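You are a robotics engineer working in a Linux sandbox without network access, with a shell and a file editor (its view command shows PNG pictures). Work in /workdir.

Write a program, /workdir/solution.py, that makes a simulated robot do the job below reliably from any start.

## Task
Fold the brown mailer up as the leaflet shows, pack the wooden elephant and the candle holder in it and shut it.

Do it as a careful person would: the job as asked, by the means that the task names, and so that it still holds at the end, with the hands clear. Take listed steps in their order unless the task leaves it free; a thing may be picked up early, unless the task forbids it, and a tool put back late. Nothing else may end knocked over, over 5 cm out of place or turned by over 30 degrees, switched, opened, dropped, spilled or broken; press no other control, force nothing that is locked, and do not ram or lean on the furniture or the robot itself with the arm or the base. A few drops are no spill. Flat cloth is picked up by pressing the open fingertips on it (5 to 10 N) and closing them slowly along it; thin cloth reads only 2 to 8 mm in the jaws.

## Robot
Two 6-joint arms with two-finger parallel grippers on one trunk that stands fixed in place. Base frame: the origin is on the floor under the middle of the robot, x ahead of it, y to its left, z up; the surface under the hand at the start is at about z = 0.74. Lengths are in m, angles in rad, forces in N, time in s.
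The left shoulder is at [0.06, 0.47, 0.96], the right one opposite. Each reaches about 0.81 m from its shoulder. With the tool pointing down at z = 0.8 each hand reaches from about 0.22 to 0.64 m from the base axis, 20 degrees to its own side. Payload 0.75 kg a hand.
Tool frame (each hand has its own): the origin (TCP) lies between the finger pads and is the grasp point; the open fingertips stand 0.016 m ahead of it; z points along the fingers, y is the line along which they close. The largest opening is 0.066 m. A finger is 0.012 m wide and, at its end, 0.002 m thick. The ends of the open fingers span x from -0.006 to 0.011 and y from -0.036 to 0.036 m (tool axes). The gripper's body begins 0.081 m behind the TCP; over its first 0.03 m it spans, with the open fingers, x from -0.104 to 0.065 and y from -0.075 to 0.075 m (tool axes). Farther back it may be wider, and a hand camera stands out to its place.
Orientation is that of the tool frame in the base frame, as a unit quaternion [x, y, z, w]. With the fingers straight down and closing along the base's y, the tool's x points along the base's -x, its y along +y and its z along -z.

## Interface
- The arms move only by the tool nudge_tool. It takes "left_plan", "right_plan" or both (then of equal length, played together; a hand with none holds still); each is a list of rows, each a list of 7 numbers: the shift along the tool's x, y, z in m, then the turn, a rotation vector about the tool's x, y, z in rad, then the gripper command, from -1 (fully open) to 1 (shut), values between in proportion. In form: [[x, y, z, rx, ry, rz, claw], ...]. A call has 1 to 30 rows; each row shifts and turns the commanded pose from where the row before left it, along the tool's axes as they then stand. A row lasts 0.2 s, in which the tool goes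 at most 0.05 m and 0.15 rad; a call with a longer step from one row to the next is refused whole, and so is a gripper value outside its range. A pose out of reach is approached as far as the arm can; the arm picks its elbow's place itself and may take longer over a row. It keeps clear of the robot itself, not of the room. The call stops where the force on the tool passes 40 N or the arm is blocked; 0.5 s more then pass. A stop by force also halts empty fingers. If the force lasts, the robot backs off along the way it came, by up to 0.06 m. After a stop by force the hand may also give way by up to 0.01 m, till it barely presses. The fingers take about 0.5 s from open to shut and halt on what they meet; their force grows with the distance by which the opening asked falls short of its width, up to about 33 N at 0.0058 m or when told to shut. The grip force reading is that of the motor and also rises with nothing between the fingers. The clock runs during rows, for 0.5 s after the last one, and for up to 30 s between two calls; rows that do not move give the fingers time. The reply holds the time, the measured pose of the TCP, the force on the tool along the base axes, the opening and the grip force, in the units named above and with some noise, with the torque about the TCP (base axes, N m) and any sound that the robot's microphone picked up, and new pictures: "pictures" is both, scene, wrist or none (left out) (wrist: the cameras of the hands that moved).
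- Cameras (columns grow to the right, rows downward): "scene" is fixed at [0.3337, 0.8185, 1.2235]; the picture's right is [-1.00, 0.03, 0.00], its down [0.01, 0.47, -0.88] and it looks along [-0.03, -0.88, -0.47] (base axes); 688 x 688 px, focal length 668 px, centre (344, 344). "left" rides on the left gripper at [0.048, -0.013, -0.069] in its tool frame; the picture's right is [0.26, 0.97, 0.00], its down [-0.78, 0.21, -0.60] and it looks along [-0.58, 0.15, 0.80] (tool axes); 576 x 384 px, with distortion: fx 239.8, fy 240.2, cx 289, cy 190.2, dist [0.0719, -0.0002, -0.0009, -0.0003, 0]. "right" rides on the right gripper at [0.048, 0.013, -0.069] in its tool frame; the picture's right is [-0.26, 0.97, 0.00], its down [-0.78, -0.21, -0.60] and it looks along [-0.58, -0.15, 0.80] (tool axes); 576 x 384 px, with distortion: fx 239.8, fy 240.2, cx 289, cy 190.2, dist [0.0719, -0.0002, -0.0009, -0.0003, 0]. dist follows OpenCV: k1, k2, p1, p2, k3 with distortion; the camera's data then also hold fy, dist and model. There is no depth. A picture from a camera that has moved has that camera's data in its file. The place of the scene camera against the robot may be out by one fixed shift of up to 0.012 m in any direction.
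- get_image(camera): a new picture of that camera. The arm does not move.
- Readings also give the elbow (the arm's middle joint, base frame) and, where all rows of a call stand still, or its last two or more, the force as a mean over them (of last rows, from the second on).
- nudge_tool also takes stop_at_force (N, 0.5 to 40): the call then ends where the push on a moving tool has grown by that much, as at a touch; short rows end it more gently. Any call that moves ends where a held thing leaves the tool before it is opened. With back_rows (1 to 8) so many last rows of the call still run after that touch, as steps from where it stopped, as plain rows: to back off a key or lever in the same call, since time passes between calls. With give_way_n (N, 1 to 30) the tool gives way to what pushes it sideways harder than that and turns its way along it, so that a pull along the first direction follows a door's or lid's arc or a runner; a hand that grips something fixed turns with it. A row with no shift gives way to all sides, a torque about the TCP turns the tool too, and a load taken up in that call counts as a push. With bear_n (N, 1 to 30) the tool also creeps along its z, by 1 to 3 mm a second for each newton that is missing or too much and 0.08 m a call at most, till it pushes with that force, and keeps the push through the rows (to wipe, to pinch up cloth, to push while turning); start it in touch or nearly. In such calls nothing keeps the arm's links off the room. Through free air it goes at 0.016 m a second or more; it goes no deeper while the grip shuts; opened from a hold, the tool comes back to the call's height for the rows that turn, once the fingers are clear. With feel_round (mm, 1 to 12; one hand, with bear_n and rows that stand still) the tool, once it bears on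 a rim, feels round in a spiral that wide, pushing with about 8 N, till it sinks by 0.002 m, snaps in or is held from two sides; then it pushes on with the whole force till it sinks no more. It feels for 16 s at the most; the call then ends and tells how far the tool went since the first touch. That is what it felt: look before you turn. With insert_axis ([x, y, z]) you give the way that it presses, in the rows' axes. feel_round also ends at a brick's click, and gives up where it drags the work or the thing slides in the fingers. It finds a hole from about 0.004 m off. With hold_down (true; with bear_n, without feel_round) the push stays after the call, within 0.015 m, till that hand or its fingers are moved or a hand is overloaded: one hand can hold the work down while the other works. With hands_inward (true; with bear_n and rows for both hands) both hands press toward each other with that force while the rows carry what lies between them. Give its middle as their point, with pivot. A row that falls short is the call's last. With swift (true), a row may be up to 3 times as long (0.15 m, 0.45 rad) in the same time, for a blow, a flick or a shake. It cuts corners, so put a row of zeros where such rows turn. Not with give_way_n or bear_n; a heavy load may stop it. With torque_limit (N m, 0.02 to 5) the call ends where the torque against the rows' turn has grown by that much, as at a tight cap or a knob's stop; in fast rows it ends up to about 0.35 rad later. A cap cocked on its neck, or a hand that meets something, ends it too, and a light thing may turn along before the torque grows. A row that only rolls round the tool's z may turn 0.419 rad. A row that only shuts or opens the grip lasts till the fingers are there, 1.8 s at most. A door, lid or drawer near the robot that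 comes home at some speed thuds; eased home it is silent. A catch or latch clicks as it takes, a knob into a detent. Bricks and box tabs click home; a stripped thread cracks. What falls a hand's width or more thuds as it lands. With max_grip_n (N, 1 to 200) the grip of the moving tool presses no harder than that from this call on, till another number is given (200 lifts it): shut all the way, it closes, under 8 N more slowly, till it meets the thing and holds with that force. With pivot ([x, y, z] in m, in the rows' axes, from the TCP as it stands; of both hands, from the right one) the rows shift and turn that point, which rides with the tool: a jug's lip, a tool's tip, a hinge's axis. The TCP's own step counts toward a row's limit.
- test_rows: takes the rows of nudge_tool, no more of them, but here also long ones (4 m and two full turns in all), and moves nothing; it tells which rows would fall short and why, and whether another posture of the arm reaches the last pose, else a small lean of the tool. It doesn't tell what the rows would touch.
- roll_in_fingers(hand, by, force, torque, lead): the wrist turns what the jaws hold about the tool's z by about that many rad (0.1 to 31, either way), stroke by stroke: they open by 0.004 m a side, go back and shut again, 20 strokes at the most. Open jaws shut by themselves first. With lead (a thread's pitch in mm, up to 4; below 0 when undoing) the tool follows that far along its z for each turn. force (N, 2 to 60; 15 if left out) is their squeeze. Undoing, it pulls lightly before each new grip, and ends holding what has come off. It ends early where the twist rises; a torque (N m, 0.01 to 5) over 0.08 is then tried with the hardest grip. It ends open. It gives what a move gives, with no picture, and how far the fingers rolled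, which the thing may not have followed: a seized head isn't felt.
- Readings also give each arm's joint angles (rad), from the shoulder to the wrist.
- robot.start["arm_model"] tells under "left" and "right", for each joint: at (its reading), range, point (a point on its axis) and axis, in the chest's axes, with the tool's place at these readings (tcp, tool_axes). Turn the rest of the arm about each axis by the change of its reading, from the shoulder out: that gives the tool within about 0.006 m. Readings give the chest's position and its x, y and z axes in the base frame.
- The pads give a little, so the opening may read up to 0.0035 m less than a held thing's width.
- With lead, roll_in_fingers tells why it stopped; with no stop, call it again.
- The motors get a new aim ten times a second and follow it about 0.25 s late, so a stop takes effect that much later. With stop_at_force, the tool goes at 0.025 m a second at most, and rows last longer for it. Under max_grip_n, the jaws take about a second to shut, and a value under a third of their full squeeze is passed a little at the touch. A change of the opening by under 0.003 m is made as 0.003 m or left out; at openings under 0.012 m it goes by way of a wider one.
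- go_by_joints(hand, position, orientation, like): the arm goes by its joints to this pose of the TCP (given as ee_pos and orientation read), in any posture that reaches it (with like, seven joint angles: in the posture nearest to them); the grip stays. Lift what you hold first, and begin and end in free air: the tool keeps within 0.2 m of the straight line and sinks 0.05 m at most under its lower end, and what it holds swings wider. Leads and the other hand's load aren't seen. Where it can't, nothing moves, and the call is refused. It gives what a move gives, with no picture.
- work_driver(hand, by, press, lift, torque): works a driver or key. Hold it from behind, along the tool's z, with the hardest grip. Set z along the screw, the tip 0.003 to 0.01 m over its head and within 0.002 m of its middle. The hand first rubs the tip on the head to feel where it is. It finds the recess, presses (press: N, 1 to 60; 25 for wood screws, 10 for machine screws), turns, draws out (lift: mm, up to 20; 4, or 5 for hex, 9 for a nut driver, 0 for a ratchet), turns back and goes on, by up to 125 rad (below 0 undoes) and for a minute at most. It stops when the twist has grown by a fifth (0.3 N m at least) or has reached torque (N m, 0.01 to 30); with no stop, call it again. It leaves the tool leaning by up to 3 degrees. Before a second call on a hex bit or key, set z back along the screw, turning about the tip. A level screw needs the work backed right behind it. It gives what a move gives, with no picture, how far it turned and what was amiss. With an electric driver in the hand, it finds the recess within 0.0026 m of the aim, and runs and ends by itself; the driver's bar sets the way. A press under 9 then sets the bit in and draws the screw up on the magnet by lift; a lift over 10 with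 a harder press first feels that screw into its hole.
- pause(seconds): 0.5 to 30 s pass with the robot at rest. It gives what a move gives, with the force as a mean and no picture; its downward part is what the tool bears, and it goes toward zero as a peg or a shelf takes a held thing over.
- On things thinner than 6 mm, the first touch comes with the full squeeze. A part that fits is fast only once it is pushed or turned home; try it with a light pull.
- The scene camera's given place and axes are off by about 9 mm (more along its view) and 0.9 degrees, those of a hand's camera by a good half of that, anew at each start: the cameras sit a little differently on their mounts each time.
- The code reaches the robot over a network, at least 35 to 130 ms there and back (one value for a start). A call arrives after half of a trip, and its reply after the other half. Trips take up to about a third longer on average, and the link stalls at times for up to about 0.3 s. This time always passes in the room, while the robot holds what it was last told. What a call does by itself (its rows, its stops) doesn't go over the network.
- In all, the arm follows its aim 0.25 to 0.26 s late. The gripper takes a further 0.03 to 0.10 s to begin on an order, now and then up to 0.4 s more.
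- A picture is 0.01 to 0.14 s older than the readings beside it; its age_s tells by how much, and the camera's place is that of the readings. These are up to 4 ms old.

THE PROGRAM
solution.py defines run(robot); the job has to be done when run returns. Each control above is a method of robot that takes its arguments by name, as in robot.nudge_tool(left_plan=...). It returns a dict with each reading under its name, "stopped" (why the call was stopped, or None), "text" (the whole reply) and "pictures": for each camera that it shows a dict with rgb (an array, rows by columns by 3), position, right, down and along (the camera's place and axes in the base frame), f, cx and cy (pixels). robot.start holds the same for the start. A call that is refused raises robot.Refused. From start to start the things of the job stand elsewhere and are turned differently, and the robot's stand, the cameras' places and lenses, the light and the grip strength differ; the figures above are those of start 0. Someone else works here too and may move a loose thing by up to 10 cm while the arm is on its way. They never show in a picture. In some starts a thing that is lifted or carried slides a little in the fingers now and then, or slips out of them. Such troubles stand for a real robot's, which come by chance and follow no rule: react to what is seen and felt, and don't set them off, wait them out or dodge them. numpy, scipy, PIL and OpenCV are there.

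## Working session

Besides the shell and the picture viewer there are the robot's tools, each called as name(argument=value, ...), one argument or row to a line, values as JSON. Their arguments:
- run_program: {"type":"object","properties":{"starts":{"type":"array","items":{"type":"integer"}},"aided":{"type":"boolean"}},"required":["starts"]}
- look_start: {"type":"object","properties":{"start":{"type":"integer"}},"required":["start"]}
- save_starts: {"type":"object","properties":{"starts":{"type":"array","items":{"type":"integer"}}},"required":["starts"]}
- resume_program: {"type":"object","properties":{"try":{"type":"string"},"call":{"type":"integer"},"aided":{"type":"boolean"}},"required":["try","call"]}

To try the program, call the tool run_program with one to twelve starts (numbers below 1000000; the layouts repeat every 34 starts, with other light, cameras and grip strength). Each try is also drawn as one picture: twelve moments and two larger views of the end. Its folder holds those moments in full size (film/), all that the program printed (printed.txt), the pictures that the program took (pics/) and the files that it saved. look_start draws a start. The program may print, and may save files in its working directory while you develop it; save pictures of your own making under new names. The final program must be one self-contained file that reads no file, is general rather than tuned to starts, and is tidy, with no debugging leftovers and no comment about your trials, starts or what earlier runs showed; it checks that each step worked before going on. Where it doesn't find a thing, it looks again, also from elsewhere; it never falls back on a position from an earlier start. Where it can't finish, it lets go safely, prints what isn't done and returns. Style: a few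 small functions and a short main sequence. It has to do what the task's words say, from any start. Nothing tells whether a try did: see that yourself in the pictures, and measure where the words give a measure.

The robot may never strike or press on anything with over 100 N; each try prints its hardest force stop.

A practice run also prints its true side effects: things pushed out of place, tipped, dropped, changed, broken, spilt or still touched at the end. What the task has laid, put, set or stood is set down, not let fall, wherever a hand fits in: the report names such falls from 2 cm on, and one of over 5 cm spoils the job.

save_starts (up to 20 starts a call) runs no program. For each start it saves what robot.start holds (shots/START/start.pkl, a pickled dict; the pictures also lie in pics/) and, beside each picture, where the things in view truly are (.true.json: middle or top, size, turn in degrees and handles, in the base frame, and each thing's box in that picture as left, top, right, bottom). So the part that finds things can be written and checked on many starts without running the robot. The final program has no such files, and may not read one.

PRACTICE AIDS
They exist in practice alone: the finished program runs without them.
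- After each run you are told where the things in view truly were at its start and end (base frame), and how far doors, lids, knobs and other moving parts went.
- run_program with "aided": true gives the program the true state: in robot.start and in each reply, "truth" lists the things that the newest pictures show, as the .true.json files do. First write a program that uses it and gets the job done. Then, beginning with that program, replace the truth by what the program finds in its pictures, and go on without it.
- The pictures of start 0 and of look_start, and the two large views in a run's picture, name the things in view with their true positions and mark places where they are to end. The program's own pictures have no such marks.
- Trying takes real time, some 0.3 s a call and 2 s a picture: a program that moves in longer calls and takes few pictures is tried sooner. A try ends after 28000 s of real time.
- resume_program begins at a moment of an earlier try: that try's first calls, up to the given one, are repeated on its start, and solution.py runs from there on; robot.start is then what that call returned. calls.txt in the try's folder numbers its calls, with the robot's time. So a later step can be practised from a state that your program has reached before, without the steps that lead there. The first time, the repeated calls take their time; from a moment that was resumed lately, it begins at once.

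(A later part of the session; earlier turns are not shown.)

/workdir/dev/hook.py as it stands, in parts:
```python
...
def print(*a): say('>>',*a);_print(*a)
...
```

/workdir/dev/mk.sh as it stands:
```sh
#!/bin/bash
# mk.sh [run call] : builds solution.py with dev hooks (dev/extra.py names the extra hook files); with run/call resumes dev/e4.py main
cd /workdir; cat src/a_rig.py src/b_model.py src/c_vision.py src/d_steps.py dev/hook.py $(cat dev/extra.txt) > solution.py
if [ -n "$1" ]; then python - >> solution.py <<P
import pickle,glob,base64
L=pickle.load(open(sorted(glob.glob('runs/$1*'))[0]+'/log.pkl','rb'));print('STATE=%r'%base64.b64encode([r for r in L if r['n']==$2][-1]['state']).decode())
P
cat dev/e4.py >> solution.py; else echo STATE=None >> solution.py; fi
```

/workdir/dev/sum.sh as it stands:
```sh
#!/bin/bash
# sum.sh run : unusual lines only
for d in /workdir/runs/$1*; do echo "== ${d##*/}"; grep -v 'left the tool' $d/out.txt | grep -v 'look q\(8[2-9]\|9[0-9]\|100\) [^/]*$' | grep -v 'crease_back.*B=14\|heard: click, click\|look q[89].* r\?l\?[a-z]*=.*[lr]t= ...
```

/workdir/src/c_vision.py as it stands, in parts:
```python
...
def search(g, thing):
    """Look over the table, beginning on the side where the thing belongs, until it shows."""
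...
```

View /workdir/pics/end_089.png

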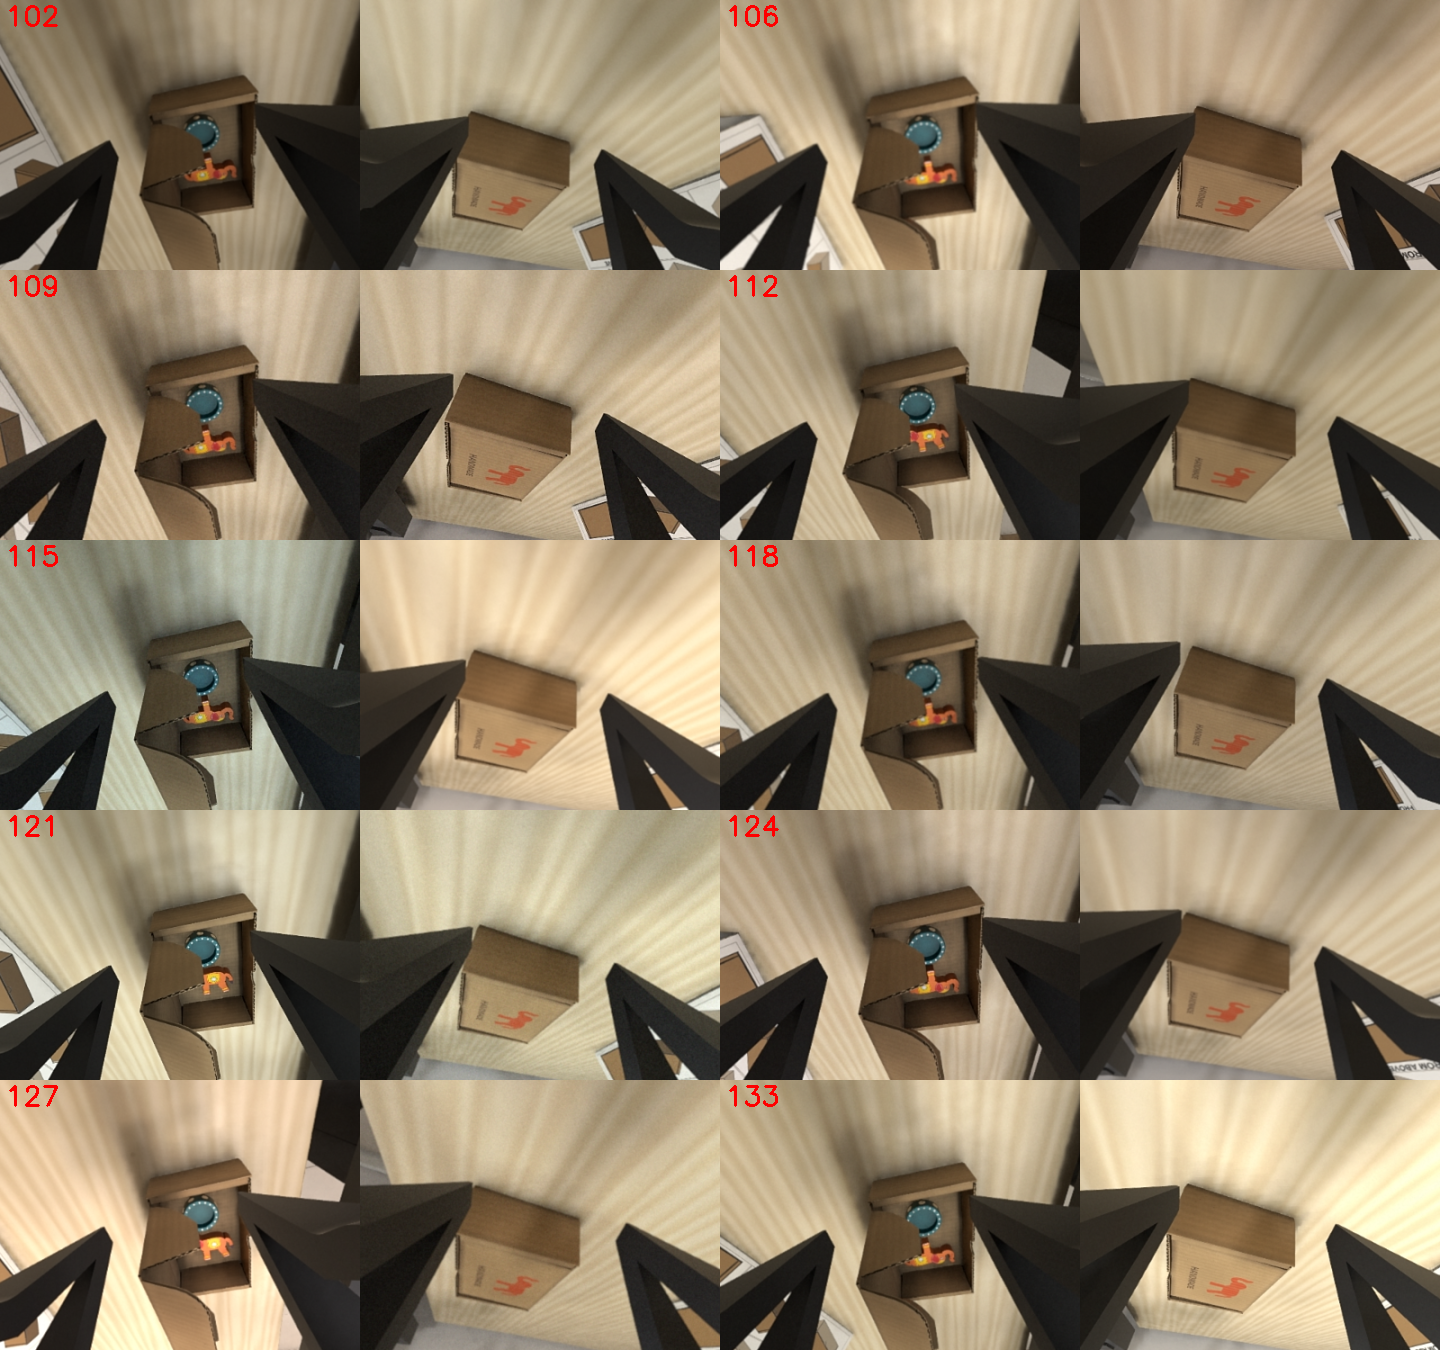

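```bash
cd /workdir; grep -n -i 'stop' runs/089_start118/calls.txt | cut -c1-200 | head -20; echo; python - <<'P'
import re
def seq(d): return [l.split()[3] for l in open(d+'/calls.txt') if l[0].isdigit()]
L=[l.rstrip() for l in open('runs/089_start118/calls.txt')]
print(L[0]);print('\n'.join(l[:90] for l in L[455:560]))
P
```

```text
1 1.8 s go_by_joints
456 786.0 s go_by_joints
457 787.6 s go_by_joints
458 788.6 s nudge_tool
459 791.5 s nudge_tool
460 793.1 s nudge_tool
461 795.9 s nudge_tool
462 799.1 s nudge_tool
463 803.7 s pause
464 806.9 s nudge_tool
465 808.6 s go_by_joints
466 811.0 s go_by_joints
467 812.6 s go_by_joints
468 813.7 s pause
469 813.8 s get_image
470 815.4 s go_by_joints
471 816.5 s pause
472 816.6 s get_image
473 818.0 s go_by_joints
474 822.5 s go_by_joints
475 824.2 s go_by_joints
476 825.8 s nudge_tool
477 832.9 s nudge_tool
478 833.9 s nudge_tool
479 835.6 s nudge_tool
480 836.5 s nudge_tool
481 838.4 s nudge_tool
482 840.1 s nudge_tool
483 842.2 s nudge_tool
484 843.0 s nudge_tool
485 844.6 s nudge_tool
486 846.7 s nudge_tool
487 848.1 s nudge_tool
488 849.6 s go_by_joints
489 851.4 s nudge_tool
490 853.4 s nudge_tool
491 854.8 s nudge_tool
492 856.4 s go_by_joints
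493 858.9 s go_by_joints
494 860.4 s go_by_joints
495 861.6 s nudge_tool
496 862.7 s pause
497 862.8 s get_image
498 864.4 s go_by_joints
499 867.6 s go_by_joints
500 869.2 s go_by_joints
501 870.6 s nudge_tool
502 871.7 s pause
503 871.8 s get_image
504 873.4 s go_by_joints
505 880.5 s go_by_joints
506 882.2 s go_by_joints
507 883.4 s nudge_tool
508 885.0 s nudge_tool
509 886.8 s nudge_tool
510 888.6 s nudge_tool
511 889.8 s nudge_tool
512 891.4 s go_by_joints
513 892.5 s pause
514 892.6 s get_image
515 894.2 s go_by_joints
516 895.3 s pause
517 895.4 s get_image
518 896.8 s go_by_joints
519 900.3 s go_by_joints
520 902.0 s go_by_joints
521 903.6 s nudge_tool
522 910.3 s nudge_tool
523 911.3 s nudge_tool
524 912.7 s nudge_tool
525 914.5 s nudge_tool
526 916.3 s nudge_tool
527 918.3 s nudge_tool
528 919.9 s nudge_tool
529 924.1 s nudge_tool
530 925.9 s nudge_tool
531 927.3 s nudge_tool
532 929.1 s go_by_joints
533 931.8 s go_by_joints
534 933.4 s go_by_joints
535 934.8 s nudge_tool
536 935.9 s pause
537 936.0 s get_image
538 937.6 s go_by_joints
539 938.7 s pause
540 938.8 s get_image
541 940.2 s go_by_joints
542 946.4 s nudge_tool
543 948.0 s go_by_joints
544 949.5 s go_by_joints
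545 951.1 s go_by_joints
546 952.2 s pause
547 952.3 s get_image
548 953.9 s go_by_joints
549 957.2 s go_by_joints
550 958.7 s go_by_joints
551 959.9 s nudge_tool
552 961.0 s pause
553 961.1 s get_image
554 962.7 s go_by_joints
555 966.3 s go_by_joints
556 968.0 s go_by_joints
557 969.2 s nudge_tool
558 970.8 s nudge_tool
559 972.6 s nudge_tool
560 974.4 s nudge_tool
```

```bash
cd /workdir; cp solution.py final_089.py; dev/mk.sh; tail -3 solution.py
```

```text
    bad=least>.3 and (r is None or e is not None and abs(e).max()>6)
    (say if bad else lambda *a:_print(*a,file=ALL))(f'#{g.n} sight',thing.name[:6],shot.side,r and r[0].round(3),'err',e);return r
STATE=None
```

run_program(
  starts=[118,106,121],
  aided=true,
)

```text
start 118: the program ran to its end; ended at 77 s after 71 calls; force stops 0; side effects: none; picture: runs/090_start118/film.png
truly, at the start (base frame, m): brown mailer middle [0.282, -0.049, 0.741], turned -114.0 degrees; wooden elephant middle [0.343, 0.301, 0.748], turned 178.0 degrees; brown mailer inside top [0.285, -0.05, 0.743], turned -114.0 degrees; candle holder middle [0.339, -0.33, 0.75], turned -110.0 degrees; brown mailer right lid wing middle [0.401, -0.217, 0.741], turned to 0.0 degrees (shut 90.0, open 0.0); brown mailer right back ear middle [0.314, -0.191, 0.741], turned to 0.0 degrees (shut 90.0, open 0.0); brown mailer left front ear middle [0.249, 0.093, 0.741], turned to -0.0 degrees (shut 90.0, open 0.0); brown mailer left outer wall middle [0.332, 0.064, 0.741], turned to -0.0 degrees (shut 90.0, open 0.0); brown mailer lid middle [0.443, -0.122, 0.741], turned to -0.0 degrees (shut 90.0, open 0.0); brown mailer left wall top middle [0.346, 0.095, 0.741], turned to 0.0 degrees (shut 90.0, open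 0.0); brown mailer back wall middle [0.363, -0.086, 0.741], turned to -0.0 degrees (shut 90.0, open 0.0); brown mailer left inner wall middle [0.36, 0.126, 0.741], turned to 0.0 degrees (shut 90.0, open 0.0); brown mailer right outer wall middle [0.231, -0.162, 0.741], turned to -0.0 degrees (shut 90.0, open 0.0); brown mailer right wall top middle [0.217, -0.193, 0.741], turned to 0.0 degrees (shut 90.0, open 0.0); brown mailer front wall middle [0.2, -0.012, 0.741], turned to 0.0 degrees (shut 90.0, open 0.0); brown mailer right inner wall middle [0.203, -0.223, 0.741], turned to 0.0 degrees (shut 90.0, open 0.0)
truly, at the end (base frame, m): brown mailer middle [0.282, -0.049, 0.741], turned -114.0 degrees; wooden elephant middle [0.343, 0.301, 0.748], turned 178.0 degrees; brown mailer inside top [0.285, -0.05, 0.743], turned -114.0 degrees; candle holder middle [0.339, -0.33, 0.75], turned -110.0 degrees; brown mailer right inner wall middle [0.203, -0.223, 0.741], turned to 0.0 degrees (shut 90.0, open 0.0); brown mailer right back ear middle [0.314, -0.191, 0.741], turned to 0.0 degrees (shut 90.0, open 0.0); brown mailer right lid wing middle [0.401, -0.217, 0.741], turned to 0.0 degrees (shut 90.0, open 0.0); brown mailer right wall top middle [0.217, -0.193, 0.741], turned to 0.0 degrees (shut 90.0, open 0.0); brown mailer right outer wall middle [0.231, -0.162, 0.741], turned to -0.0 degrees (shut 90.0, open 0.0); brown mailer lid middle [0.443, -0.122, 0.741], turned to -0.0 degrees (shut 90.0, open 0.0); brown mailer back wall middle [0.363, -0.086, 0.741], turned to -0.0 degrees (shut 90.0, open 0.0); brown mailer right front ear middle [0.153, -0.119, 0.741], turned to -0.0 degrees (shut 90.0, open 0.0); brown mailer tuck flap middle [0.52, -0.156, 0.741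], turned to -0.0 degrees (shut 90.0, open 0.0); brown mailer left inner wall middle [0.36, 0.126, 0.741], turned to 0.0 degrees (shut 90.0, open 0.0)
truly, parts that move: brown mailer right lid wing turns from 90 (shut) to 0 (open) degrees: 0 at the start, 0 to 0 on the way, 0 at the end; brown mailer right back ear turns from 90 (shut) to 0 (open) degrees: 0 at the start, 0 to 0 on the way, 0 at the end; brown mailer left front ear turns from 90 (shut) to 0 (open) degrees: -0 at the start, -0 to -0 on the way, -0 at the end; brown mailer left outer wall turns from 90 (shut) to 0 (open) degrees: -0 at the start, -0 to -0 on the way, -0 at the end; brown mailer lid turns from 90 (shut) to 0 (open) degrees: -0 at the start, -0 to -0 on the way, -0 at the end; brown mailer left wall top turns from 90 (shut) to 0 (open) degrees: 0 at the start, 0 to 0 on the way, 0 at the end; brown mailer back wall turns from 90 (shut) to 0 (open) degrees: -0 at the start, -0 to -0 on the way, -0 at the end; brown mailer left inner wall turns from 90 (shut) to 0 (open) degrees: 0 at the start, 0 to 0 on the way, 0 at the end

start 106: the program ran to its end; ended at 74 s after 71 calls; force stops 0; side effects: none; picture: runs/090_start106/film.png
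truly, at the start (base frame, m): brown mailer middle [0.252, 0.057, 0.741], turned -55.0 degrees; wooden elephant middle [0.3, 0.363, 0.748], turned 56.0 degrees; brown mailer inside top [0.255, 0.059, 0.743], turned -55.0 degrees; candle holder middle [0.284, -0.232, 0.75], turned -73.0 degrees; brown mailer left lid wing middle [0.339, 0.244, 0.741], turned to 0.0 degrees (shut 90.0, open 0.0); brown mailer tuck flap middle [0.467, 0.206, 0.741], turned to -0.0 degrees (shut 90.0, open 0.0); brown mailer lid middle [0.398, 0.158, 0.741], turned to -0.0 degrees (shut 90.0, open 0.0); brown mailer left back ear middle [0.258, 0.203, 0.741], turned to 0.0 degrees (shut 90.0, open 0.0); brown mailer back wall middle [0.325, 0.108, 0.741], turned to -0.0 degrees (shut 90.0, open 0.0); brown mailer left outer wall middle [0.181, 0.159, 0.741], turned to -0.0 degrees (shut 90.0, open 0.0); brown mailer left wall top middle [0.162, 0.187, 0.741], turned to 0.0 degrees (shut 90.0, open 0.0); brown mailer right outer wall middle [0.322, -0.045, 0.741], turned to -0.0 degrees (shut 90.0, open 0.0); brown mailer left inner wall middle [0.143, 0.214, 0.741], turned to 0.0 degrees (shut 90.0, open 0.0); brown mailer right lid wing middle [0.458, 0.072, 0.741], turned to 0.0 degrees (shut 90.0, open 0.0); brown mailer right front ear middle [0.245, -0.089, 0.741], turned to -0.0 degrees (shut 90.0, open 0.0); brown mailer right wall top middle [0.341, -0.073, 0.741], turned to 0.0 degrees (shut 90.0, open 0.0)
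truly, at the end (base frame, m): brown mailer middle [0.252, 0.057, 0.741], turned -55.0 degrees; wooden elephant middle [0.3, 0.363, 0.748], turned 56.0 degrees; brown mailer inside top [0.255, 0.059, 0.743], turned -55.0 degrees; candle holder middle [0.284, -0.232, 0.75], turned -73.0 degrees; brown mailer right inner wall middle [0.36, -0.1, 0.741], turned to 0.0 degrees (shut 90.0, open 0.0); brown mailer right front ear middle [0.245, -0.089, 0.741], turned to -0.0 degrees (shut 90.0, open 0.0); brown mailer tuck flap middle [0.467, 0.206, 0.741], turned to -0.0 degrees (shut 90.0, open 0.0); brown mailer right wall top middle [0.341, -0.073, 0.741], turned to 0.0 degrees (shut 90.0, open 0.0); brown mailer lid middle [0.398, 0.158, 0.741], turned to -0.0 degrees (shut 90.0, open 0.0); brown mailer left lid wing middle [0.339, 0.244, 0.741], turned to 0.0 degrees (shut 90.0, open 0.0); mailer leaflet middle [0.692, 0.095, 0.873], turned -97.0 degrees; brown mailer right outer wall middle [0.322, -0.045, 0.741], turned to -0.0 degrees (shut 90.0, open 0.0)
truly, parts that move: brown mailer left lid wing turns from 90 (shut) to 0 (open) degrees: 0 at the start, 0 to 0 on the way, 0 at the end; brown mailer tuck flap turns from 90 (shut) to 0 (open) degrees: -0 at the start, -0 to -0 on the way, -0 at the end; brown mailer lid turns from 90 (shut) to 0 (open) degrees: -0 at the start, -0 to -0 on the way, -0 at the end; brown mailer left back ear turns from 90 (shut) to 0 (open) degrees: 0 at the start, 0 to 0 on the way, 0 at the end; brown mailer back wall turns from 90 (shut) to 0 (open) degrees: -0 at the start, -0 to -0 on the way, -0 at the end; brown mailer left outer wall turns from 90 (shut) to 0 (open) degrees: -0 at the start, -0 to -0 on the way, -0 at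 the end; brown mailer left wall top turns from 90 (shut) to 0 (open) degrees: 0 at the start, 0 to 0 on the way, 0 at the end; brown mailer right outer wall turns from 90 (shut) to 0 (open) degrees: -0 at the start, -0 to -0 on the way, -0 at the end

start 121: the program ran to its end; ended at 73 s after 71 calls; force stops 0; side effects: none; picture: runs/090_start121/film.png
truly, at the start (base frame, m): brown mailer middle [0.267, -0.023, 0.741], turned -125.0 degrees; wooden elephant middle [0.352, 0.285, 0.748], turned -19.0 degrees; brown mailer inside top [0.27, -0.025, 0.743], turned -125.0 degrees; candle holder middle [0.338, -0.356, 0.75], turned -96.0 degrees; brown mailer left inner wall middle [0.376, 0.134, 0.741], turned to 0.0 degrees (shut 90.0, open 0.0); brown mailer left wall top middle [0.357, 0.107, 0.741], turned to 0.0 degrees (shut 90.0, open 0.0); brown mailer left outer wall middle [0.338, 0.079, 0.741], turned to -0.0 degrees (shut 90.0, open 0.0); brown mailer left front ear middle [0.261, 0.123, 0.741], turned to -0.0 degrees (shut 90.0, open 0.0); brown mailer left back ear middle [0.405, 0.023, 0.741], turned to 0.0 degrees (shut 90.0, open 0.0); brown mailer right back ear middle [0.273, -0.168, 0.741], turned to 0.0 degrees (shut 90.0, open 0.0); brown mailer back wall middle [0.341, -0.074, 0.741], turned to -0.0 degrees (shut 90.0, open 0.0); brown mailer right lid wing middle [0.354, -0.21, 0.741], turned to 0.0 degrees (shut 90.0, open 0.0); brown mailer lid middle [0.413, -0.124, 0.741], turned to -0.0 degrees (shut 90.0, open 0.0); brown mailer left lid wing middle [0.473, -0.038, 0.741], turned to 0.0 degrees (shut 90.0, open 0.0); brown mailer right outer wall middle [0.196, -0.124, 0.741], turned to -0.0 degrees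 (shut 90.0, open 0.0); brown mailer front wall middle [0.194, 0.028, 0.741], turned to 0.0 degrees (shut 90.0, open 0.0)
truly, at the end (base frame, m): brown mailer middle [0.267, -0.023, 0.741], turned -125.0 degrees; wooden elephant middle [0.352, 0.285, 0.748], turned -19.0 degrees; brown mailer inside top [0.27, -0.025, 0.743], turned -125.0 degrees; candle holder middle [0.338, -0.356, 0.75], turned -96.0 degrees; brown mailer right lid wing middle [0.354, -0.21, 0.741], turned to 0.0 degrees (shut 90.0, open 0.0); brown mailer right back ear middle [0.273, -0.168, 0.741], turned to 0.0 degrees (shut 90.0, open 0.0); brown mailer right inner wall middle [0.158, -0.18, 0.741], turned to 0.0 degrees (shut 90.0, open 0.0); brown mailer right wall top middle [0.177, -0.152, 0.741], turned to 0.0 degrees (shut 90.0, open 0.0); brown mailer right outer wall middle [0.196, -0.124, 0.741], turned to -0.0 degrees (shut 90.0, open 0.0); brown mailer tuck flap middle [0.482, -0.172, 0.741], turned to -0.0 degrees (shut 90.0, open 0.0); brown mailer lid middle [0.413, -0.124, 0.741], turned to -0.0 degrees (shut 90.0, open 0.0); brown mailer back wall middle [0.341, -0.074, 0.741], turned to -0.0 degrees (shut 90.0, open 0.0); brown mailer left inner wall middle [0.376, 0.134, 0.741], turned to 0.0 degrees (shut 90.0, open 0.0)
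truly, parts that move: brown mailer left inner wall turns from 90 (shut) to 0 (open) degrees: 0 at the start, 0 to 0 on the way, 0 at the end; brown mailer left wall top turns from 90 (shut) to 0 (open) degrees: 0 at the start, 0 to 0 on the way, 0 at the end; brown mailer left outer wall turns from 90 (shut) to 0 (open) degrees: -0 at the start, -0 to -0 on the way, -0 at the end; brown mailer left front ear turns from 90 (shut) to 0 (open) degrees: -0 at the start, -0 to -0 on the way, -0 at the end; brown mailer left back ear turns from 90 (shut) to 0 (open) degrees: 0 at the start, 0 to 0 on the way, 0 at the end; brown mailer right back ear turns from 90 (shut) to 0 (open) degrees: 0 at the start, 0 to 0 on the way, 0 at the end; brown mailer back wall turns from 90 (shut) to 0 (open) degrees: -0 at the start, -0 to -0 on the way, -0 at the end; brown mailer right lid wing turns from 90 (shut) to 0 (open) degrees: 0 at the start, 0 to 0 on the way, 0 at the end
```

```bash
cd /workdir; cat runs/090_start118/out.txt | cut -c1-300; echo "STAGES=((STAGES[0][0],survey),)+STAGES[1:]" >> dev/vislog.py; dev/mk.sh; tail -3 solution.py
```

```text
AttributeError("'Rig' object has no attribute 'warp'") ['run:1520', 'run:1458', 'clear_table:1371', 'ensure:1347', 'aside:1366', 'search:772', 'sight:1549', 'mine:1486']
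real time 101 sim [77.1]
    (say if bad else lambda *a:_print(*a,file=ALL))(f'#{g.n} sight',thing.name[:6],shot.side,r and r[0].round(3),'err',e);return r
STAGES=((STAGES[0][0],survey),)+STAGES[1:]
STATE=None
```

run_program(
  starts=[118,106,121],
  aided=true,
)

```text
start 118: the program ran to its end; ended at 1364 s after 797 calls; force stops 0; side effects: none; picture: runs/091_start118/film.png
truly, at the start (base frame, m): brown mailer middle [0.282, -0.049, 0.741], turned -114.0 degrees; wooden elephant middle [0.343, 0.301, 0.748], turned 178.0 degrees; brown mailer inside top [0.285, -0.05, 0.743], turned -114.0 degrees; candle holder middle [0.339, -0.33, 0.75], turned -110.0 degrees; brown mailer right lid wing middle [0.401, -0.217, 0.741], turned to 0.0 degrees (shut 90.0, open 0.0); brown mailer right back ear middle [0.314, -0.191, 0.741], turned to 0.0 degrees (shut 90.0, open 0.0); brown mailer left front ear middle [0.249, 0.093, 0.741], turned to -0.0 degrees (shut 90.0, open 0.0); brown mailer left outer wall middle [0.332, 0.064, 0.741], turned to -0.0 degrees (shut 90.0, open 0.0); brown mailer lid middle [0.443, -0.122, 0.741], turned to -0.0 degrees (shut 90.0, open 0.0); brown mailer left wall top middle [0.346, 0.095, 0.741], turned to 0.0 degrees (shut 90.0, open 0.0); brown mailer back wall middle [0.363, -0.086, 0.741], turned to -0.0 degrees (shut 90.0, open 0.0); brown mailer left inner wall middle [0.36, 0.126, 0.741], turned to 0.0 degrees (shut 90.0, open 0.0); brown mailer right outer wall middle [0.231, -0.162, 0.741], turned to -0.0 degrees (shut 90.0, open 0.0); brown mailer right wall top middle [0.217, -0.193, 0.741], turned to 0.0 degrees (shut 90.0, open 0.0); brown mailer front wall middle [0.2, -0.012, 0.741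], turned to 0.0 degrees (shut 90.0, open 0.0); brown mailer right inner wall middle [0.203, -0.223, 0.741], turned to 0.0 degrees (shut 90.0, open 0.0)
truly, at the end (base frame, m): brown mailer middle [0.357, -0.01, 0.741], turned -90.0 degrees; brown mailer right wall top middle [0.356, -0.101, 0.803], turned to 87.8 degrees (shut 90.0, open 0.0); brown mailer left wall top middle [0.358, 0.08, 0.803], turned to 87.5 degrees (shut 90.0, open 0.0); brown mailer right outer wall middle [0.356, -0.104, 0.772], turned to 89.5 degrees (shut 90.0, open 0.0); brown mailer right inner wall middle [0.356, -0.097, 0.773], turned to 91.6 degrees (shut 90.0, open 0.0); brown mailer left lid wing middle [0.358, 0.071, 0.778], turned to 91.5 degrees (shut 90.0, open 0.0); brown mailer left outer wall middle [0.358, 0.083, 0.772], turned to 89.6 degrees (shut 90.0, open 0.0); brown mailer left inner wall middle [0.358, 0.076, 0.773], turned to 91.8 degrees (shut 90.0, open 0.0); brown mailer lid middle [0.358, -0.01, 0.8], turned to 91.5 degrees (shut 90.0, open 0.0); brown mailer back wall middle [0.416, -0.011, 0.772], turned to 90.8 degrees (shut 90.0, open 0.0); brown mailer front wall middle [0.298, -0.01, 0.772], turned to 89.4 degrees (shut 90.0, open 0.0); brown mailer tuck flap middle [0.301, -0.01, 0.771], turned to 88.1 degrees (shut 90.0, open 0.0)
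truly, parts that move: brown mailer right lid wing turns from 90 (shut) to 0 (open) degrees: 0 at the start, -0.5 to 160.7 on the way, 94.2 at the end; brown mailer right back ear turns from 90 (shut) to 0 (open) degrees: 0 at the start, -49.2 to 172 on the way, 89.5 at the end; brown mailer left front ear turns from 90 (shut) to 0 (open) degrees: -0 at the start, -0 to 149.7 on the way, 89.5 at the end; brown mailer left outer wall turns from 90 (shut) to 0 (open) degrees: -0 at the start, -0 to 90.5 on the way, 89.6 at the end; brown mailer lid turns from 90 (shut) to 0 (open) degrees: -0 at the start, -0.3 to 91.5 on the way, 91.5 at the end; brown mailer left wall top turns from 90 (shut) to 0 (open) degrees: 0 at the start, -0.1 to 98.1 on the way, 87.5 at the end; brown mailer back wall turns from 90 (shut) to 0 (open) degrees: -0 at the start, -0 to 154.3 on the way, 90.8 at the end; brown mailer left inner wall turns from 90 (shut) to 0 (open) degrees: 0 at the start, 0 to 110.2 on the way, 91.8 at the end
pack the candle holder: the candle holder is not in the fingers
The mailer is folded, packed and shut.

start 106: the program ran to its end; ended at 1382 s after 853 calls; force stops 0; side effects: none; picture: runs/091_start106/film.png
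truly, at the start (base frame, m): brown mailer middle [0.252, 0.057, 0.741], turned -55.0 degrees; wooden elephant middle [0.3, 0.363, 0.748], turned 56.0 degrees; brown mailer inside top [0.255, 0.059, 0.743], turned -55.0 degrees; candle holder middle [0.284, -0.232, 0.75], turned -73.0 degrees; brown mailer left lid wing middle [0.339, 0.244, 0.741], turned to 0.0 degrees (shut 90.0, open 0.0); brown mailer tuck flap middle [0.467, 0.206, 0.741], turned to -0.0 degrees (shut 90.0, open 0.0); brown mailer lid middle [0.398, 0.158, 0.741], turned to -0.0 degrees (shut 90.0, open 0.0); brown mailer left back ear middle [0.258, 0.203, 0.741], turned to 0.0 degrees (shut 90.0, open 0.0); brown mailer back wall middle [0.325, 0.108, 0.741], turned to -0.0 degrees (shut 90.0, open 0.0); brown mailer left outer wall middle [0.181, 0.159, 0.741], turned to -0.0 degrees (shut 90.0, open 0.0); brown mailer left wall top middle [0.162, 0.187, 0.741], turned to 0.0 degrees (shut 90.0, open 0.0); brown mailer right outer wall middle [0.322, -0.045, 0.741], turned to -0.0 degrees (shut 90.0, open 0.0); brown mailer left inner wall middle [0.143, 0.214, 0.741], turned to 0.0 degrees (shut 90.0, open 0.0); brown mailer right lid wing middle [0.458, 0.072, 0.741], turned to 0.0 degrees (shut 90.0, open 0.0); brown mailer right front ear middle [0.245, -0.089, 0.741], turned to -0.0 degrees (shut 90.0, open 0.0); brown mailer right wall top middle [0.341, -0.073, 0.741], turned to 0.0 degrees (shut 90.0, open 0.0)
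truly, at the end (base frame, m): brown mailer middle [0.388, 0.0, 0.741], turned -90.0 degrees; wooden elephant middle [0.255, 0.399, 0.748], turned 59.0 degrees; brown mailer inside top [0.392, 0.0, 0.743], turned -90.0 degrees; candle holder middle [0.389, -0.03, 0.753], turned 69.0 degrees; brown mailer left lid wing middle [0.449, 0.105, 0.861], turned to -3.8 degrees (shut 90.0, open 0.0); brown mailer right lid wing middle [0.448, -0.105, 0.861], turned to 0.6 degrees (shut 90.0, open 0.0); brown mailer left wall top middle [0.387, 0.09, 0.803], turned to 86.6 degrees (shut 90.0, open 0.0); brown mailer right wall top middle [0.388, -0.091, 0.803], turned to 87.8 degrees (shut 90.0, open 0.0); brown mailer right front ear middle [0.355, -0.091, 0.771], turned to 89.5 degrees (shut 90.0, open 0.0); brown mailer tuck flap middle [0.449, 0.0, 0.944], turned to 0.6 degrees (shut 90.0, open 0.0); brown mailer left outer wall middle [0.387, 0.093, 0.772], turned to 89.5 degrees (shut 90.0, open 0.0); brown mailer right outer wall middle [0.388, -0.094, 0.772], turned to 89.5 degrees (shut 90.0, open 0.0); brown mailer left inner wall middle [0.387, 0.086, 0.773], turned to 92.7 degrees (shut 90.0, open 0.0); brown mailer right inner wall middle [0.388, -0.087, 0.773], turned to 91.5 degrees (shut 90.0, open 0.0); brown mailer right back ear middle [0.421, -0.09, 0.771], turned to 89.5 degrees (shut 90.0, open 0.0); brown mailer lid middle [0.448, 0.0, 0.86], turned to -0.1 degrees (shut 90.0, open 0.0)
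truly, parts that move: brown mailer left lid wing turns from 90 (shut) to 0 (open) degrees: 0 at the start, -23.4 to 62.8 on the way, -3.8 at the end; brown mailer tuck flap turns from 90 (shut) to 0 (open) degrees: -0 at the start, -0 to 0.7 on the way, 0.6 at the end; brown mailer lid turns from 90 (shut) to 0 (open) degrees: -0 at the start, -0.2 to 6.7 on the way, -0.1 at the end; brown mailer left back ear turns from 90 (shut) to 0 (open) degrees: 0 at the start, -42.7 to 169.8 on the way, 89.5 at the end; brown mailer back wall turns from 90 (shut) to 0 (open) degrees: -0 at the start, -1.5 to 152.5 on the way, 89.4 at the end; brown mailer left outer wall turns from 90 (shut) to 0 (open) degrees: -0 at the start, -0 to 90.6 on the way, 89.5 at the end; brown mailer left wall top turns from 90 (shut) to 0 (open) degrees: 0 at the start, -0.1 to 87.8 on the way, 86.6 at the end; brown mailer right outer wall turns from 90 (shut) to 0 (open) degrees: -0 at the start, -0 to 90.5 on the way, 89.5 at the end
pack the wooden elephant: the wooden elephant is not in the fingers
pack the wooden elephant: something is in the way
pack the wooden elephant: something is in the way
pack the wooden elephant: something is in the way
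pack the wooden elephant: something is in the way
Stopped (pack the wooden elephant). Not done: pack the things; fold the flaps of the lid; shut the lid

start 121: the program ran to its end; ended at 1328 s after 796 calls; force stops 0; side effects: none; picture: runs/091_start121/film.png
truly, at the start (base frame, m): brown mailer middle [0.267, -0.023, 0.741], turned -125.0 degrees; wooden elephant middle [0.352, 0.285, 0.748], turned -19.0 degrees; brown mailer inside top [0.27, -0.025, 0.743], turned -125.0 degrees; candle holder middle [0.338, -0.356, 0.75], turned -96.0 degrees; brown mailer left inner wall middle [0.376, 0.134, 0.741], turned to 0.0 degrees (shut 90.0, open 0.0); brown mailer left wall top middle [0.357, 0.107, 0.741], turned to 0.0 degrees (shut 90.0, open 0.0); brown mailer left outer wall middle [0.338, 0.079, 0.741], turned to -0.0 degrees (shut 90.0, open 0.0); brown mailer left front ear middle [0.261, 0.123, 0.741], turned to -0.0 degrees (shut 90.0, open 0.0); brown mailer left back ear middle [0.405, 0.023, 0.741], turned to 0.0 degrees (shut 90.0, open 0.0); brown mailer right back ear middle [0.273, -0.168, 0.741], turned to 0.0 degrees (shut 90.0, open 0.0); brown mailer back wall middle [0.341, -0.074, 0.741], turned to -0.0 degrees (shut 90.0, open 0.0); brown mailer right lid wing middle [0.354, -0.21, 0.741], turned to 0.0 degrees (shut 90.0, open 0.0); brown mailer lid middle [0.413, -0.124, 0.741], turned to -0.0 degrees (shut 90.0, open 0.0); brown mailer left lid wing middle [0.473, -0.038, 0.741], turned to 0.0 degrees (shut 90.0, open 0.0); brown mailer right outer wall middle [0.196, -0.124, 0.741], turned to -0.0 degrees (shut 90.0, open 0.0); brown mailer front wall middle [0.194, 0.028, 0.741], turned to 0.0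 degrees (shut 90.0, open 0.0)
truly, at the end (base frame, m): brown mailer middle [0.358, -0.011, 0.741], turned -90.0 degrees; brown mailer right wall top middle [0.358, -0.101, 0.803], turned to 87.5 degrees (shut 90.0, open 0.0); brown mailer left wall top middle [0.358, 0.079, 0.803], turned to 87.5 degrees (shut 90.0, open 0.0); brown mailer right outer wall middle [0.358, -0.105, 0.772], turned to 89.6 degrees (shut 90.0, open 0.0); brown mailer right inner wall middle [0.358, -0.097, 0.773], turned to 91.8 degrees (shut 90.0, open 0.0); brown mailer left lid wing middle [0.358, 0.069, 0.778], turned to 95.0 degrees (shut 90.0, open 0.0); brown mailer left outer wall middle [0.358, 0.083, 0.772], turned to 89.6 degrees (shut 90.0, open 0.0); brown mailer left inner wall middle [0.358, 0.075, 0.773], turned to 91.8 degrees (shut 90.0, open 0.0); brown mailer lid middle [0.358, -0.011, 0.8], turned to 91.5 degrees (shut 90.0, open 0.0); brown mailer back wall middle [0.416, -0.011, 0.772], turned to 90.8 degrees (shut 90.0, open 0.0); brown mailer front wall middle [0.298, -0.011, 0.772], turned to 89.4 degrees (shut 90.0, open 0.0); brown mailer tuck flap middle [0.302, -0.011, 0.771], turned to 88.1 degrees (shut 90.0, open 0.0)
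truly, parts that move: brown mailer left inner wall turns from 90 (shut) to 0 (open) degrees: 0 at the start, 0 to 109.3 on the way, 91.8 at the end; brown mailer left wall top turns from 90 (shut) to 0 (open) degrees: 0 at the start, -0.1 to 95.9 on the way, 87.5 at the end; brown mailer left outer wall turns from 90 (shut) to 0 (open) degrees: -0 at the start, -0 to 90.4 on the way, 89.6 at the end; brown mailer left front ear turns from 90 (shut) to 0 (open) degrees: -0 at the start, -0 to 152 on the way, 89.5 at the end; brown mailer left back ear turns from 90 (shut) to 0 (open) degrees: 0 at the start, -45.4 to 170.1 on the way, 89.5 at the end; brown mailer right back ear turns from 90 (shut) to 0 (open) degrees: 0 at the start, -45.4 to 172 on the way, 89.5 at the end; brown mailer back wall turns from 90 (shut) to 0 (open) degrees: -0 at the start, -0 to 153.3 on the way, 90.8 at the end; brown mailer right lid wing turns from 90 (shut) to 0 (open) degrees: 0 at the start, 0 to 158.2 on the way, 93 at the end
The mailer is folded, packed and shut.
```

```bash
cd /workdir; dev/sum.sh 091; grep -v 'get_image\|  || $' runs/091_start106/all.txt | tail -70 | cut -c1-170
```

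```text
== 091_start106
cal [0.98] [251.6  56.5  34.8] warp [ 0.3 -0.2  0.2] [-1.9  0.3 -0.4  4.3  1.7 -0.5] [-1.3  0.2 -0.4  4.5 -0.2 -0.5]
#574 look q96 384 3 1   lo=51 lt=79 li=16/65
#597 look q97 384 4 1   lbe=99/93 lo=51 lt=26 li=79/65
#689 look q89 390 -1 1   ro=82/90 rt=53/88 ri=132/92
>> pack the wooden elephant: the wooden elephant is not in the fingers
#768 lower:1152 |l e[ 2 -1 11] F[ 2 -2  4] w66 left hand out of reach, approached as far as the arm can: row 6 (row 6: the arm would meet the robot || 
>> pack the wooden elephant: something is in the way
#792 lower:1152 |l e[ 0  0 11] F[0 1 4] w66 left hand out of reach, approached as far as the arm can: row 6 (row 6: the arm would meet the robot || 
>> pack the wooden elephant: something is in the way
#816 lower:1152 |l e[ 1  0 10] F[ 1 -3  4] w66 left hand out of reach, approached as far as the arm can: row 6 (row 6: the arm would meet the robot || 
>> pack the wooden elephant: something is in the way
#840 lower:1152 |l e[ 2 -1 11] F[ 2 -2  3] w66 left hand out of reach, approached as far as the arm can: row 6 (row 6: the arm would meet the robot || 
>> pack the wooden elephant: something is in the way
>> Stopped (pack the wooden elephant). Not done: pack the things; fold the flaps of the lid; shut the lid
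== 091_start118
cal [0.98] [285.7 -47.1 -24.3] warp [ 4.3  1.7 -0.1] [ 1.   0.6 -0.4 -2.8 -1.3 -4.1] [-0.1 -0.2 -0.   0.4 -0.8  2.2]
#497 look q91 388 1 -1   lo=90 lt=90 li=96/92
>> pack the candle holder: the candle holder is not in the fingers
#797 look q89 361 -8 0   lid=86/92 tk=80/88
== 091_start121
cal [0.98] [270.2 -22.5 -34.9] warp [ 3.2  0.  -0.2] [-0.2  0.3  0.1  0.7 -1.9  3. ] [-1.3  0.5  0.2  3.  -0.4 -3.4]
#796 look q89 361 -12 0   lid=86/92 tk=79/88
#564 roll_side:1139 |l e[-3  3 -3] F[ 6 -4 -7] w0  || lo=51 lt=42 li=65
#574 look q96 384 3 1   lo=51 lt=79 li=16/65
#578 roll_side:1129 |l e[-3 -2  3] F[-4  8  4] w40  || lbe=89 lo=88 lt=60 li=89
#579 roll_side:1129 |l e[-1 -2  0] F[-5  9  3] w36  || li=92
#580 roll_side:1131 |l e[ 0  4 -1] F[  3 -14  -7] w16  || lfe=90 lt=70 li=110
#584 roll_side:1136 |l e[0 2 0] F[ 5 -8 -6] w23  || li=106
#585 roll_side:1137 |l e[ 0  1 -1] F[-5  3  4] w0  || lfe=87 lo=51 lt=47 li=66
#586 roll_side:1138 |l e[-1  0  0] F[ 0 -1 20] w0  || lbe=93 lt=42 li=78
#587 roll_side:1139 |l e[-1 -1  0] F[ 7 -4 -6] w0  || li=65
#597 look q97 384 4 1   lbe=99/93 lo=51 lt=26 li=79/65
#601 roll_side:1129 |l e[-3 -2  2] F[-4  8  4] w40  || lbe=89 lo=88 lt=61 li=89
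#602 roll_side:1129 |l e[-2 -1  0] F[-6  7  3] w34  || li=94
#603 roll_side:1131 |l e[ 0  4 -1] F[  2 -16  -6] w17  || lfe=90 lt=70 li=110
#609 roll_side:1138 |l e[-2  1 -3] F[-4  2 22] w0 heard: click, click || B=88 lt=88 li=93
#620 look q94 384 3 1   lo=82 lt=96/87 li=90/93
#633 look q89 385 3 1   F=90
#647 look q96 389 -2 0   F=90
#652 raise_side:1107 |l e[0 0 0] F[ 2 -3 16] w2  || ro=6
#653 raise_side:1108 |r e[-1 -1 -1] F[-6 -6  3] w66  || rfe=89 ro=85 rt=6 ri=5
#654 raise_side:1109 |r e[1 1 1] F[-4 -5  6] w66  || ro=90 rt=92 ri=11
#656 raise_side:1111 |r e[ 1 -1 -1] F[ 8  4 -6] w66  || ro=50 rt=52 ri=2
#665 look q91 388 -2 0   ro=50 rt=51
#669 roll_side:1129 |r e[-5  3  4] F[-4 -8  4] w41  || rbe=93 ro=90 rt=99 ri=51
#670 roll_side:1129 |r e[-3  3  1] F[-4 -6  2] w36  || ri=55
#671 roll_side:1131 |r e[-3  1  1] F[2 4 0] w17 stopped in row 4 (right hand): the held thing left the tool; the commanded pose is now the measured one || rbe=90 rt=70 ri
#673 roll_side:1133 |r e[-1  0  1] F[ 5 10 -1] w8  || ri=110
#675 roll_side:1135 |r e[-1  0  1] F[-10  -8  19] w9 heard: click, click || rt=80 ri=100
#678 roll_side:1138 |r e[-2 -2 -1] F[-9 -8 29] w0  || rt=88 ri=92
#689 look q89 390 -1 1   ro=82/90 rt=53/88 ri=132/92
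#702 look q86 388 1 0   F=90
#707 sight candle -1 [ 0.329 -0.452] err [-1. -0.  0.]
#712 sight candle -1 [ 0.33  -0.451] err [ 1. -0.  0.]
#731 look q85 388 1 0  
#731 sight candle 1 [ 0.389 -0.035] err [-1. -5.  0.]
#736 sight wooden 1 [0.327 0.452] err [-2.  1.  0.]
#741 sight wooden 1 [0.327 0.451] err [-2. -0. -1.]
>> pack the wooden elephant: the wooden elephant is not in the fingers
#757 look q87 388 1 0  
#757 sight wooden 1 None err None
#757 sight wooden -1 [0.252 0.404] err [-2.  6.  2.]
#762 sight wooden 1 [0.251 0.398] err [-3. -0. -3.]
#767 sight wooden 1 [0.252 0.397] err [-2. -2. -1.]
#768 lower:1152 |l e[ 2 -1 11] F[ 2 -2  4] w66 left hand out of reach, approached as far as the arm can: row 6 (row 6: the arm would meet the robot || 
>> pack the wooden elephant: something is in the way
#781 look q85 388 1 0  
#781 sight wooden 1 None err None
#781 sight wooden -1 [0.253 0.403] err [-1.  5.  2.]
#786 sight wooden 1 [0.251 0.398] err [-3. -0. -4.]
#791 sight wooden 1 [0.251 0.397] err [-3. -2. -1.]
#792 lower:1152 |l e[ 0  0 11] F[0 1 4] w66 left hand out of reach, approached as far as the arm can: row 6 (row 6: the arm would meet the robot || 
>> pack the wooden elephant: something is in the way
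#805 look q86 388 1 0  
#805 sight wooden 1 None err None
#805 sight wooden -1 [0.252 0.404] err [-1.  6.  1.]
#810 sight wooden 1 [0.251 0.398] err [-2. -0. -4.]
#815 sight wooden 1 [0.251 0.397] err [-3. -2. -1.]
#816 lower:1152 |l e[ 1  0 10] F[ 1 -3  4] w66 left hand out of reach, approached as far as the arm can: row 6 (row 6: the arm would meet the robot || 
>> pack the wooden elephant: something is in the way
#829 look q85 388 1 0  
#829 sight wooden 1 None err None
#829 sight wooden -1 [0.252 0.402] err [-1.  3.  0.]
#834 sight wooden 1 [0.251 0.398] err [-2. -0. -4.]
#839 sight wooden 1 [0.251 0.397] err [-3. -2. -1.]
#840 lower:1152 |l e[ 2 -1 11] F[ 2 -2  3] w66 left hand out of reach, approached as far as the arm can: row 6 (row 6: the arm would meet the robot || 
>> pack the wooden elephant: something is in the way
#853 look q86 388 1 0  
#853 sight wooden 1 None err None
#853 sight wooden -1 [0.251 0.404] err [-3.  5.  2.]
>> Stopped (pack the wooden elephant). Not done: pack the things; fold the flaps of the lid; shut the lid
real time 2762 sim [1382.4]
```

```bash
cd /workdir; grep  'roll_side' runs/091_start106/all.txt | head -28 | cut -c1-190; echo; python - <<'P'
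import glob,re
for d in sorted(x for a in('077','079','084','091') for x in glob.glob(f'runs/{a}*')):
    L=[l for l in open(d+'/all.txt')]
    rolls=[];cur=None
    for l in L:
        if ' roll_side:' in l:
            if cur is None: cur=[];rolls.append(cur)
            cur.append(l)
        elif ' look q' in l: cur=None
    o=[]
    for r in rolls:
        n0=min(int(re.search(r'roll_side:(\d+)',l)[1]) for l in r)
        side=[re.search(r'\|([lr]) e',l)[1] for l in r if re.search(r'\|([lr]) e',l)]
        o.append((side[0] if side else '?')+':'+','.join('%d'%(int(re.search(r'roll_side:(\d+)',l)[1])-n0)+'c'*l.count('click') for l in r if 'click' in l))
    print(d[5:],*o)
P
```

```text
#551 roll_side:1127  || 
#552 roll_side:1127  || 
#553 roll_side:1128 |l e[-3  0  0] F[-6  3  4] w59  || 
#554 roll_side:1129 |l e[-4 -2  4] F[-5  9  4] w39  || lbe=90 lo=89 lt=68 li=82
#555 roll_side:1129 |l e[-1 -2  0] F[-5  7  2] w37  || 
#556 roll_side:1131 |l e[-1  3 -1] F[ 0 -2  1] w16 stopped in row 4 (left hand): the held thing left the tool; the commanded pose is now the measured one || lfe=90 li=108
#557 roll_side:1131 |l e[ 2  7 -1] F[  3 -13  -4] w16 |r e[0 0 0] F[-3 -5 10] w2  || li=111
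#558 roll_side:1133 |l e[ 1  4 -1] F[ 2 -4  0] w8  || B=83
#559 roll_side:1134 |l e[2 4 0] F[ 2 -5  1] w9  || 
#560 roll_side:1135 |l e[ 2  3 -1] F[-4  8 16] w9  || 
#561 roll_side:1136 |l e[ 1  3 -3] F[ 5 -9 -6] w23  || li=105
#562 roll_side:1137 |l e[-2  3 -4] F[-7  3  4] w0  || lfe=87 lo=50 lt=48 li=68
#563 roll_side:1138 |l e[-1 -1 -1] F[ 0 -4 22] w0  || lbe=95 lo=54 lt=39 li=79
#564 roll_side:1139 |l e[-3  3 -3] F[ 6 -4 -7] w0  || lo=51 lt=42 li=65
#565 roll_side:1140  || 
#575 roll_side:1127  || 
#576 roll_side:1127  || 
#577 roll_side:1128 |l e[-1  0  1] F[-4  3  4] w59  || 
#578 roll_side:1129 |l e[-3 -2  3] F[-4  8  4] w40  || lbe=89 lo=88 lt=60 li=89
#579 roll_side:1129 |l e[-1 -2  0] F[-5  9  3] w36  || li=92
#580 roll_side:1131 |l e[ 0  4 -1] F[  3 -14  -7] w16  || lfe=90 lt=70 li=110
#581 roll_side:1133 |l e[ 0  1 -1] F[ 4 -9 -2] w8  || 
#582 roll_side:1134 |l e[ 0  1 -1] F[ 3 -6 -1] w9  || 
#583 roll_side:1135 |l e[-1  1  0] F[-2  2 12] w9  || 
#584 roll_side:1136 |l e[0 2 0] F[ 5 -8 -6] w23  || li=106
#585 roll_side:1137 |l e[ 0  1 -1] F[-5  3  4] w0  || lfe=87 lo=51 lt=47 li=66
#586 roll_side:1138 |l e[-1  0  0] F[ 0 -1 20] w0  || lbe=93 lt=42 li=78
#587 roll_side:1139 |l e[-1 -1  0] F[ 7 -4 -6] w0  || li=65

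077_start16 l:8cc r:8cc
077_start19 l:9cc r:8cc
077_start20 l:11cc r:4cc
077_start21 l:8cc r:8cc
077_start22 l:8cc r:11cc
077_start23 l:8cc r:8cc
077_start24 l:8cc r:8cc
077_start26 l:8cc r:8cc
079_start19 l:11cc r:8cc
079_start21 l:8cc r:8cc
079_start24 l:8cc r:8cc
079_start27 l:8cc r:8cc
079_start28 l:8cc r:8cc
079_start29 l:8cc r:8cc
079_start30 l:8cc r:8cc
079_start31 l:11cc
079_start32 l:8cc r:8cc
079_start33 l:8cc r:8cc
084_start31 l:8cc r:8cc
084_start35 l:8cc r:8cc
084_start37 l:8cc r:8cc
084_start40 l:8cc r:8cc
084_start42 l:11cc r:8cc
084_start45 l:8cc r:11cc
084_start48 l:11cc r:8cc
084_start54 l:8cc r:8cc
084_start57 l:8cc r:8cc
084_start66 l:11cc r:8cc
091_start106 l: l: l:11cc r:8cc
091_start118 l:8cc r:8cc
091_start121 l:8cc r:8cc
```

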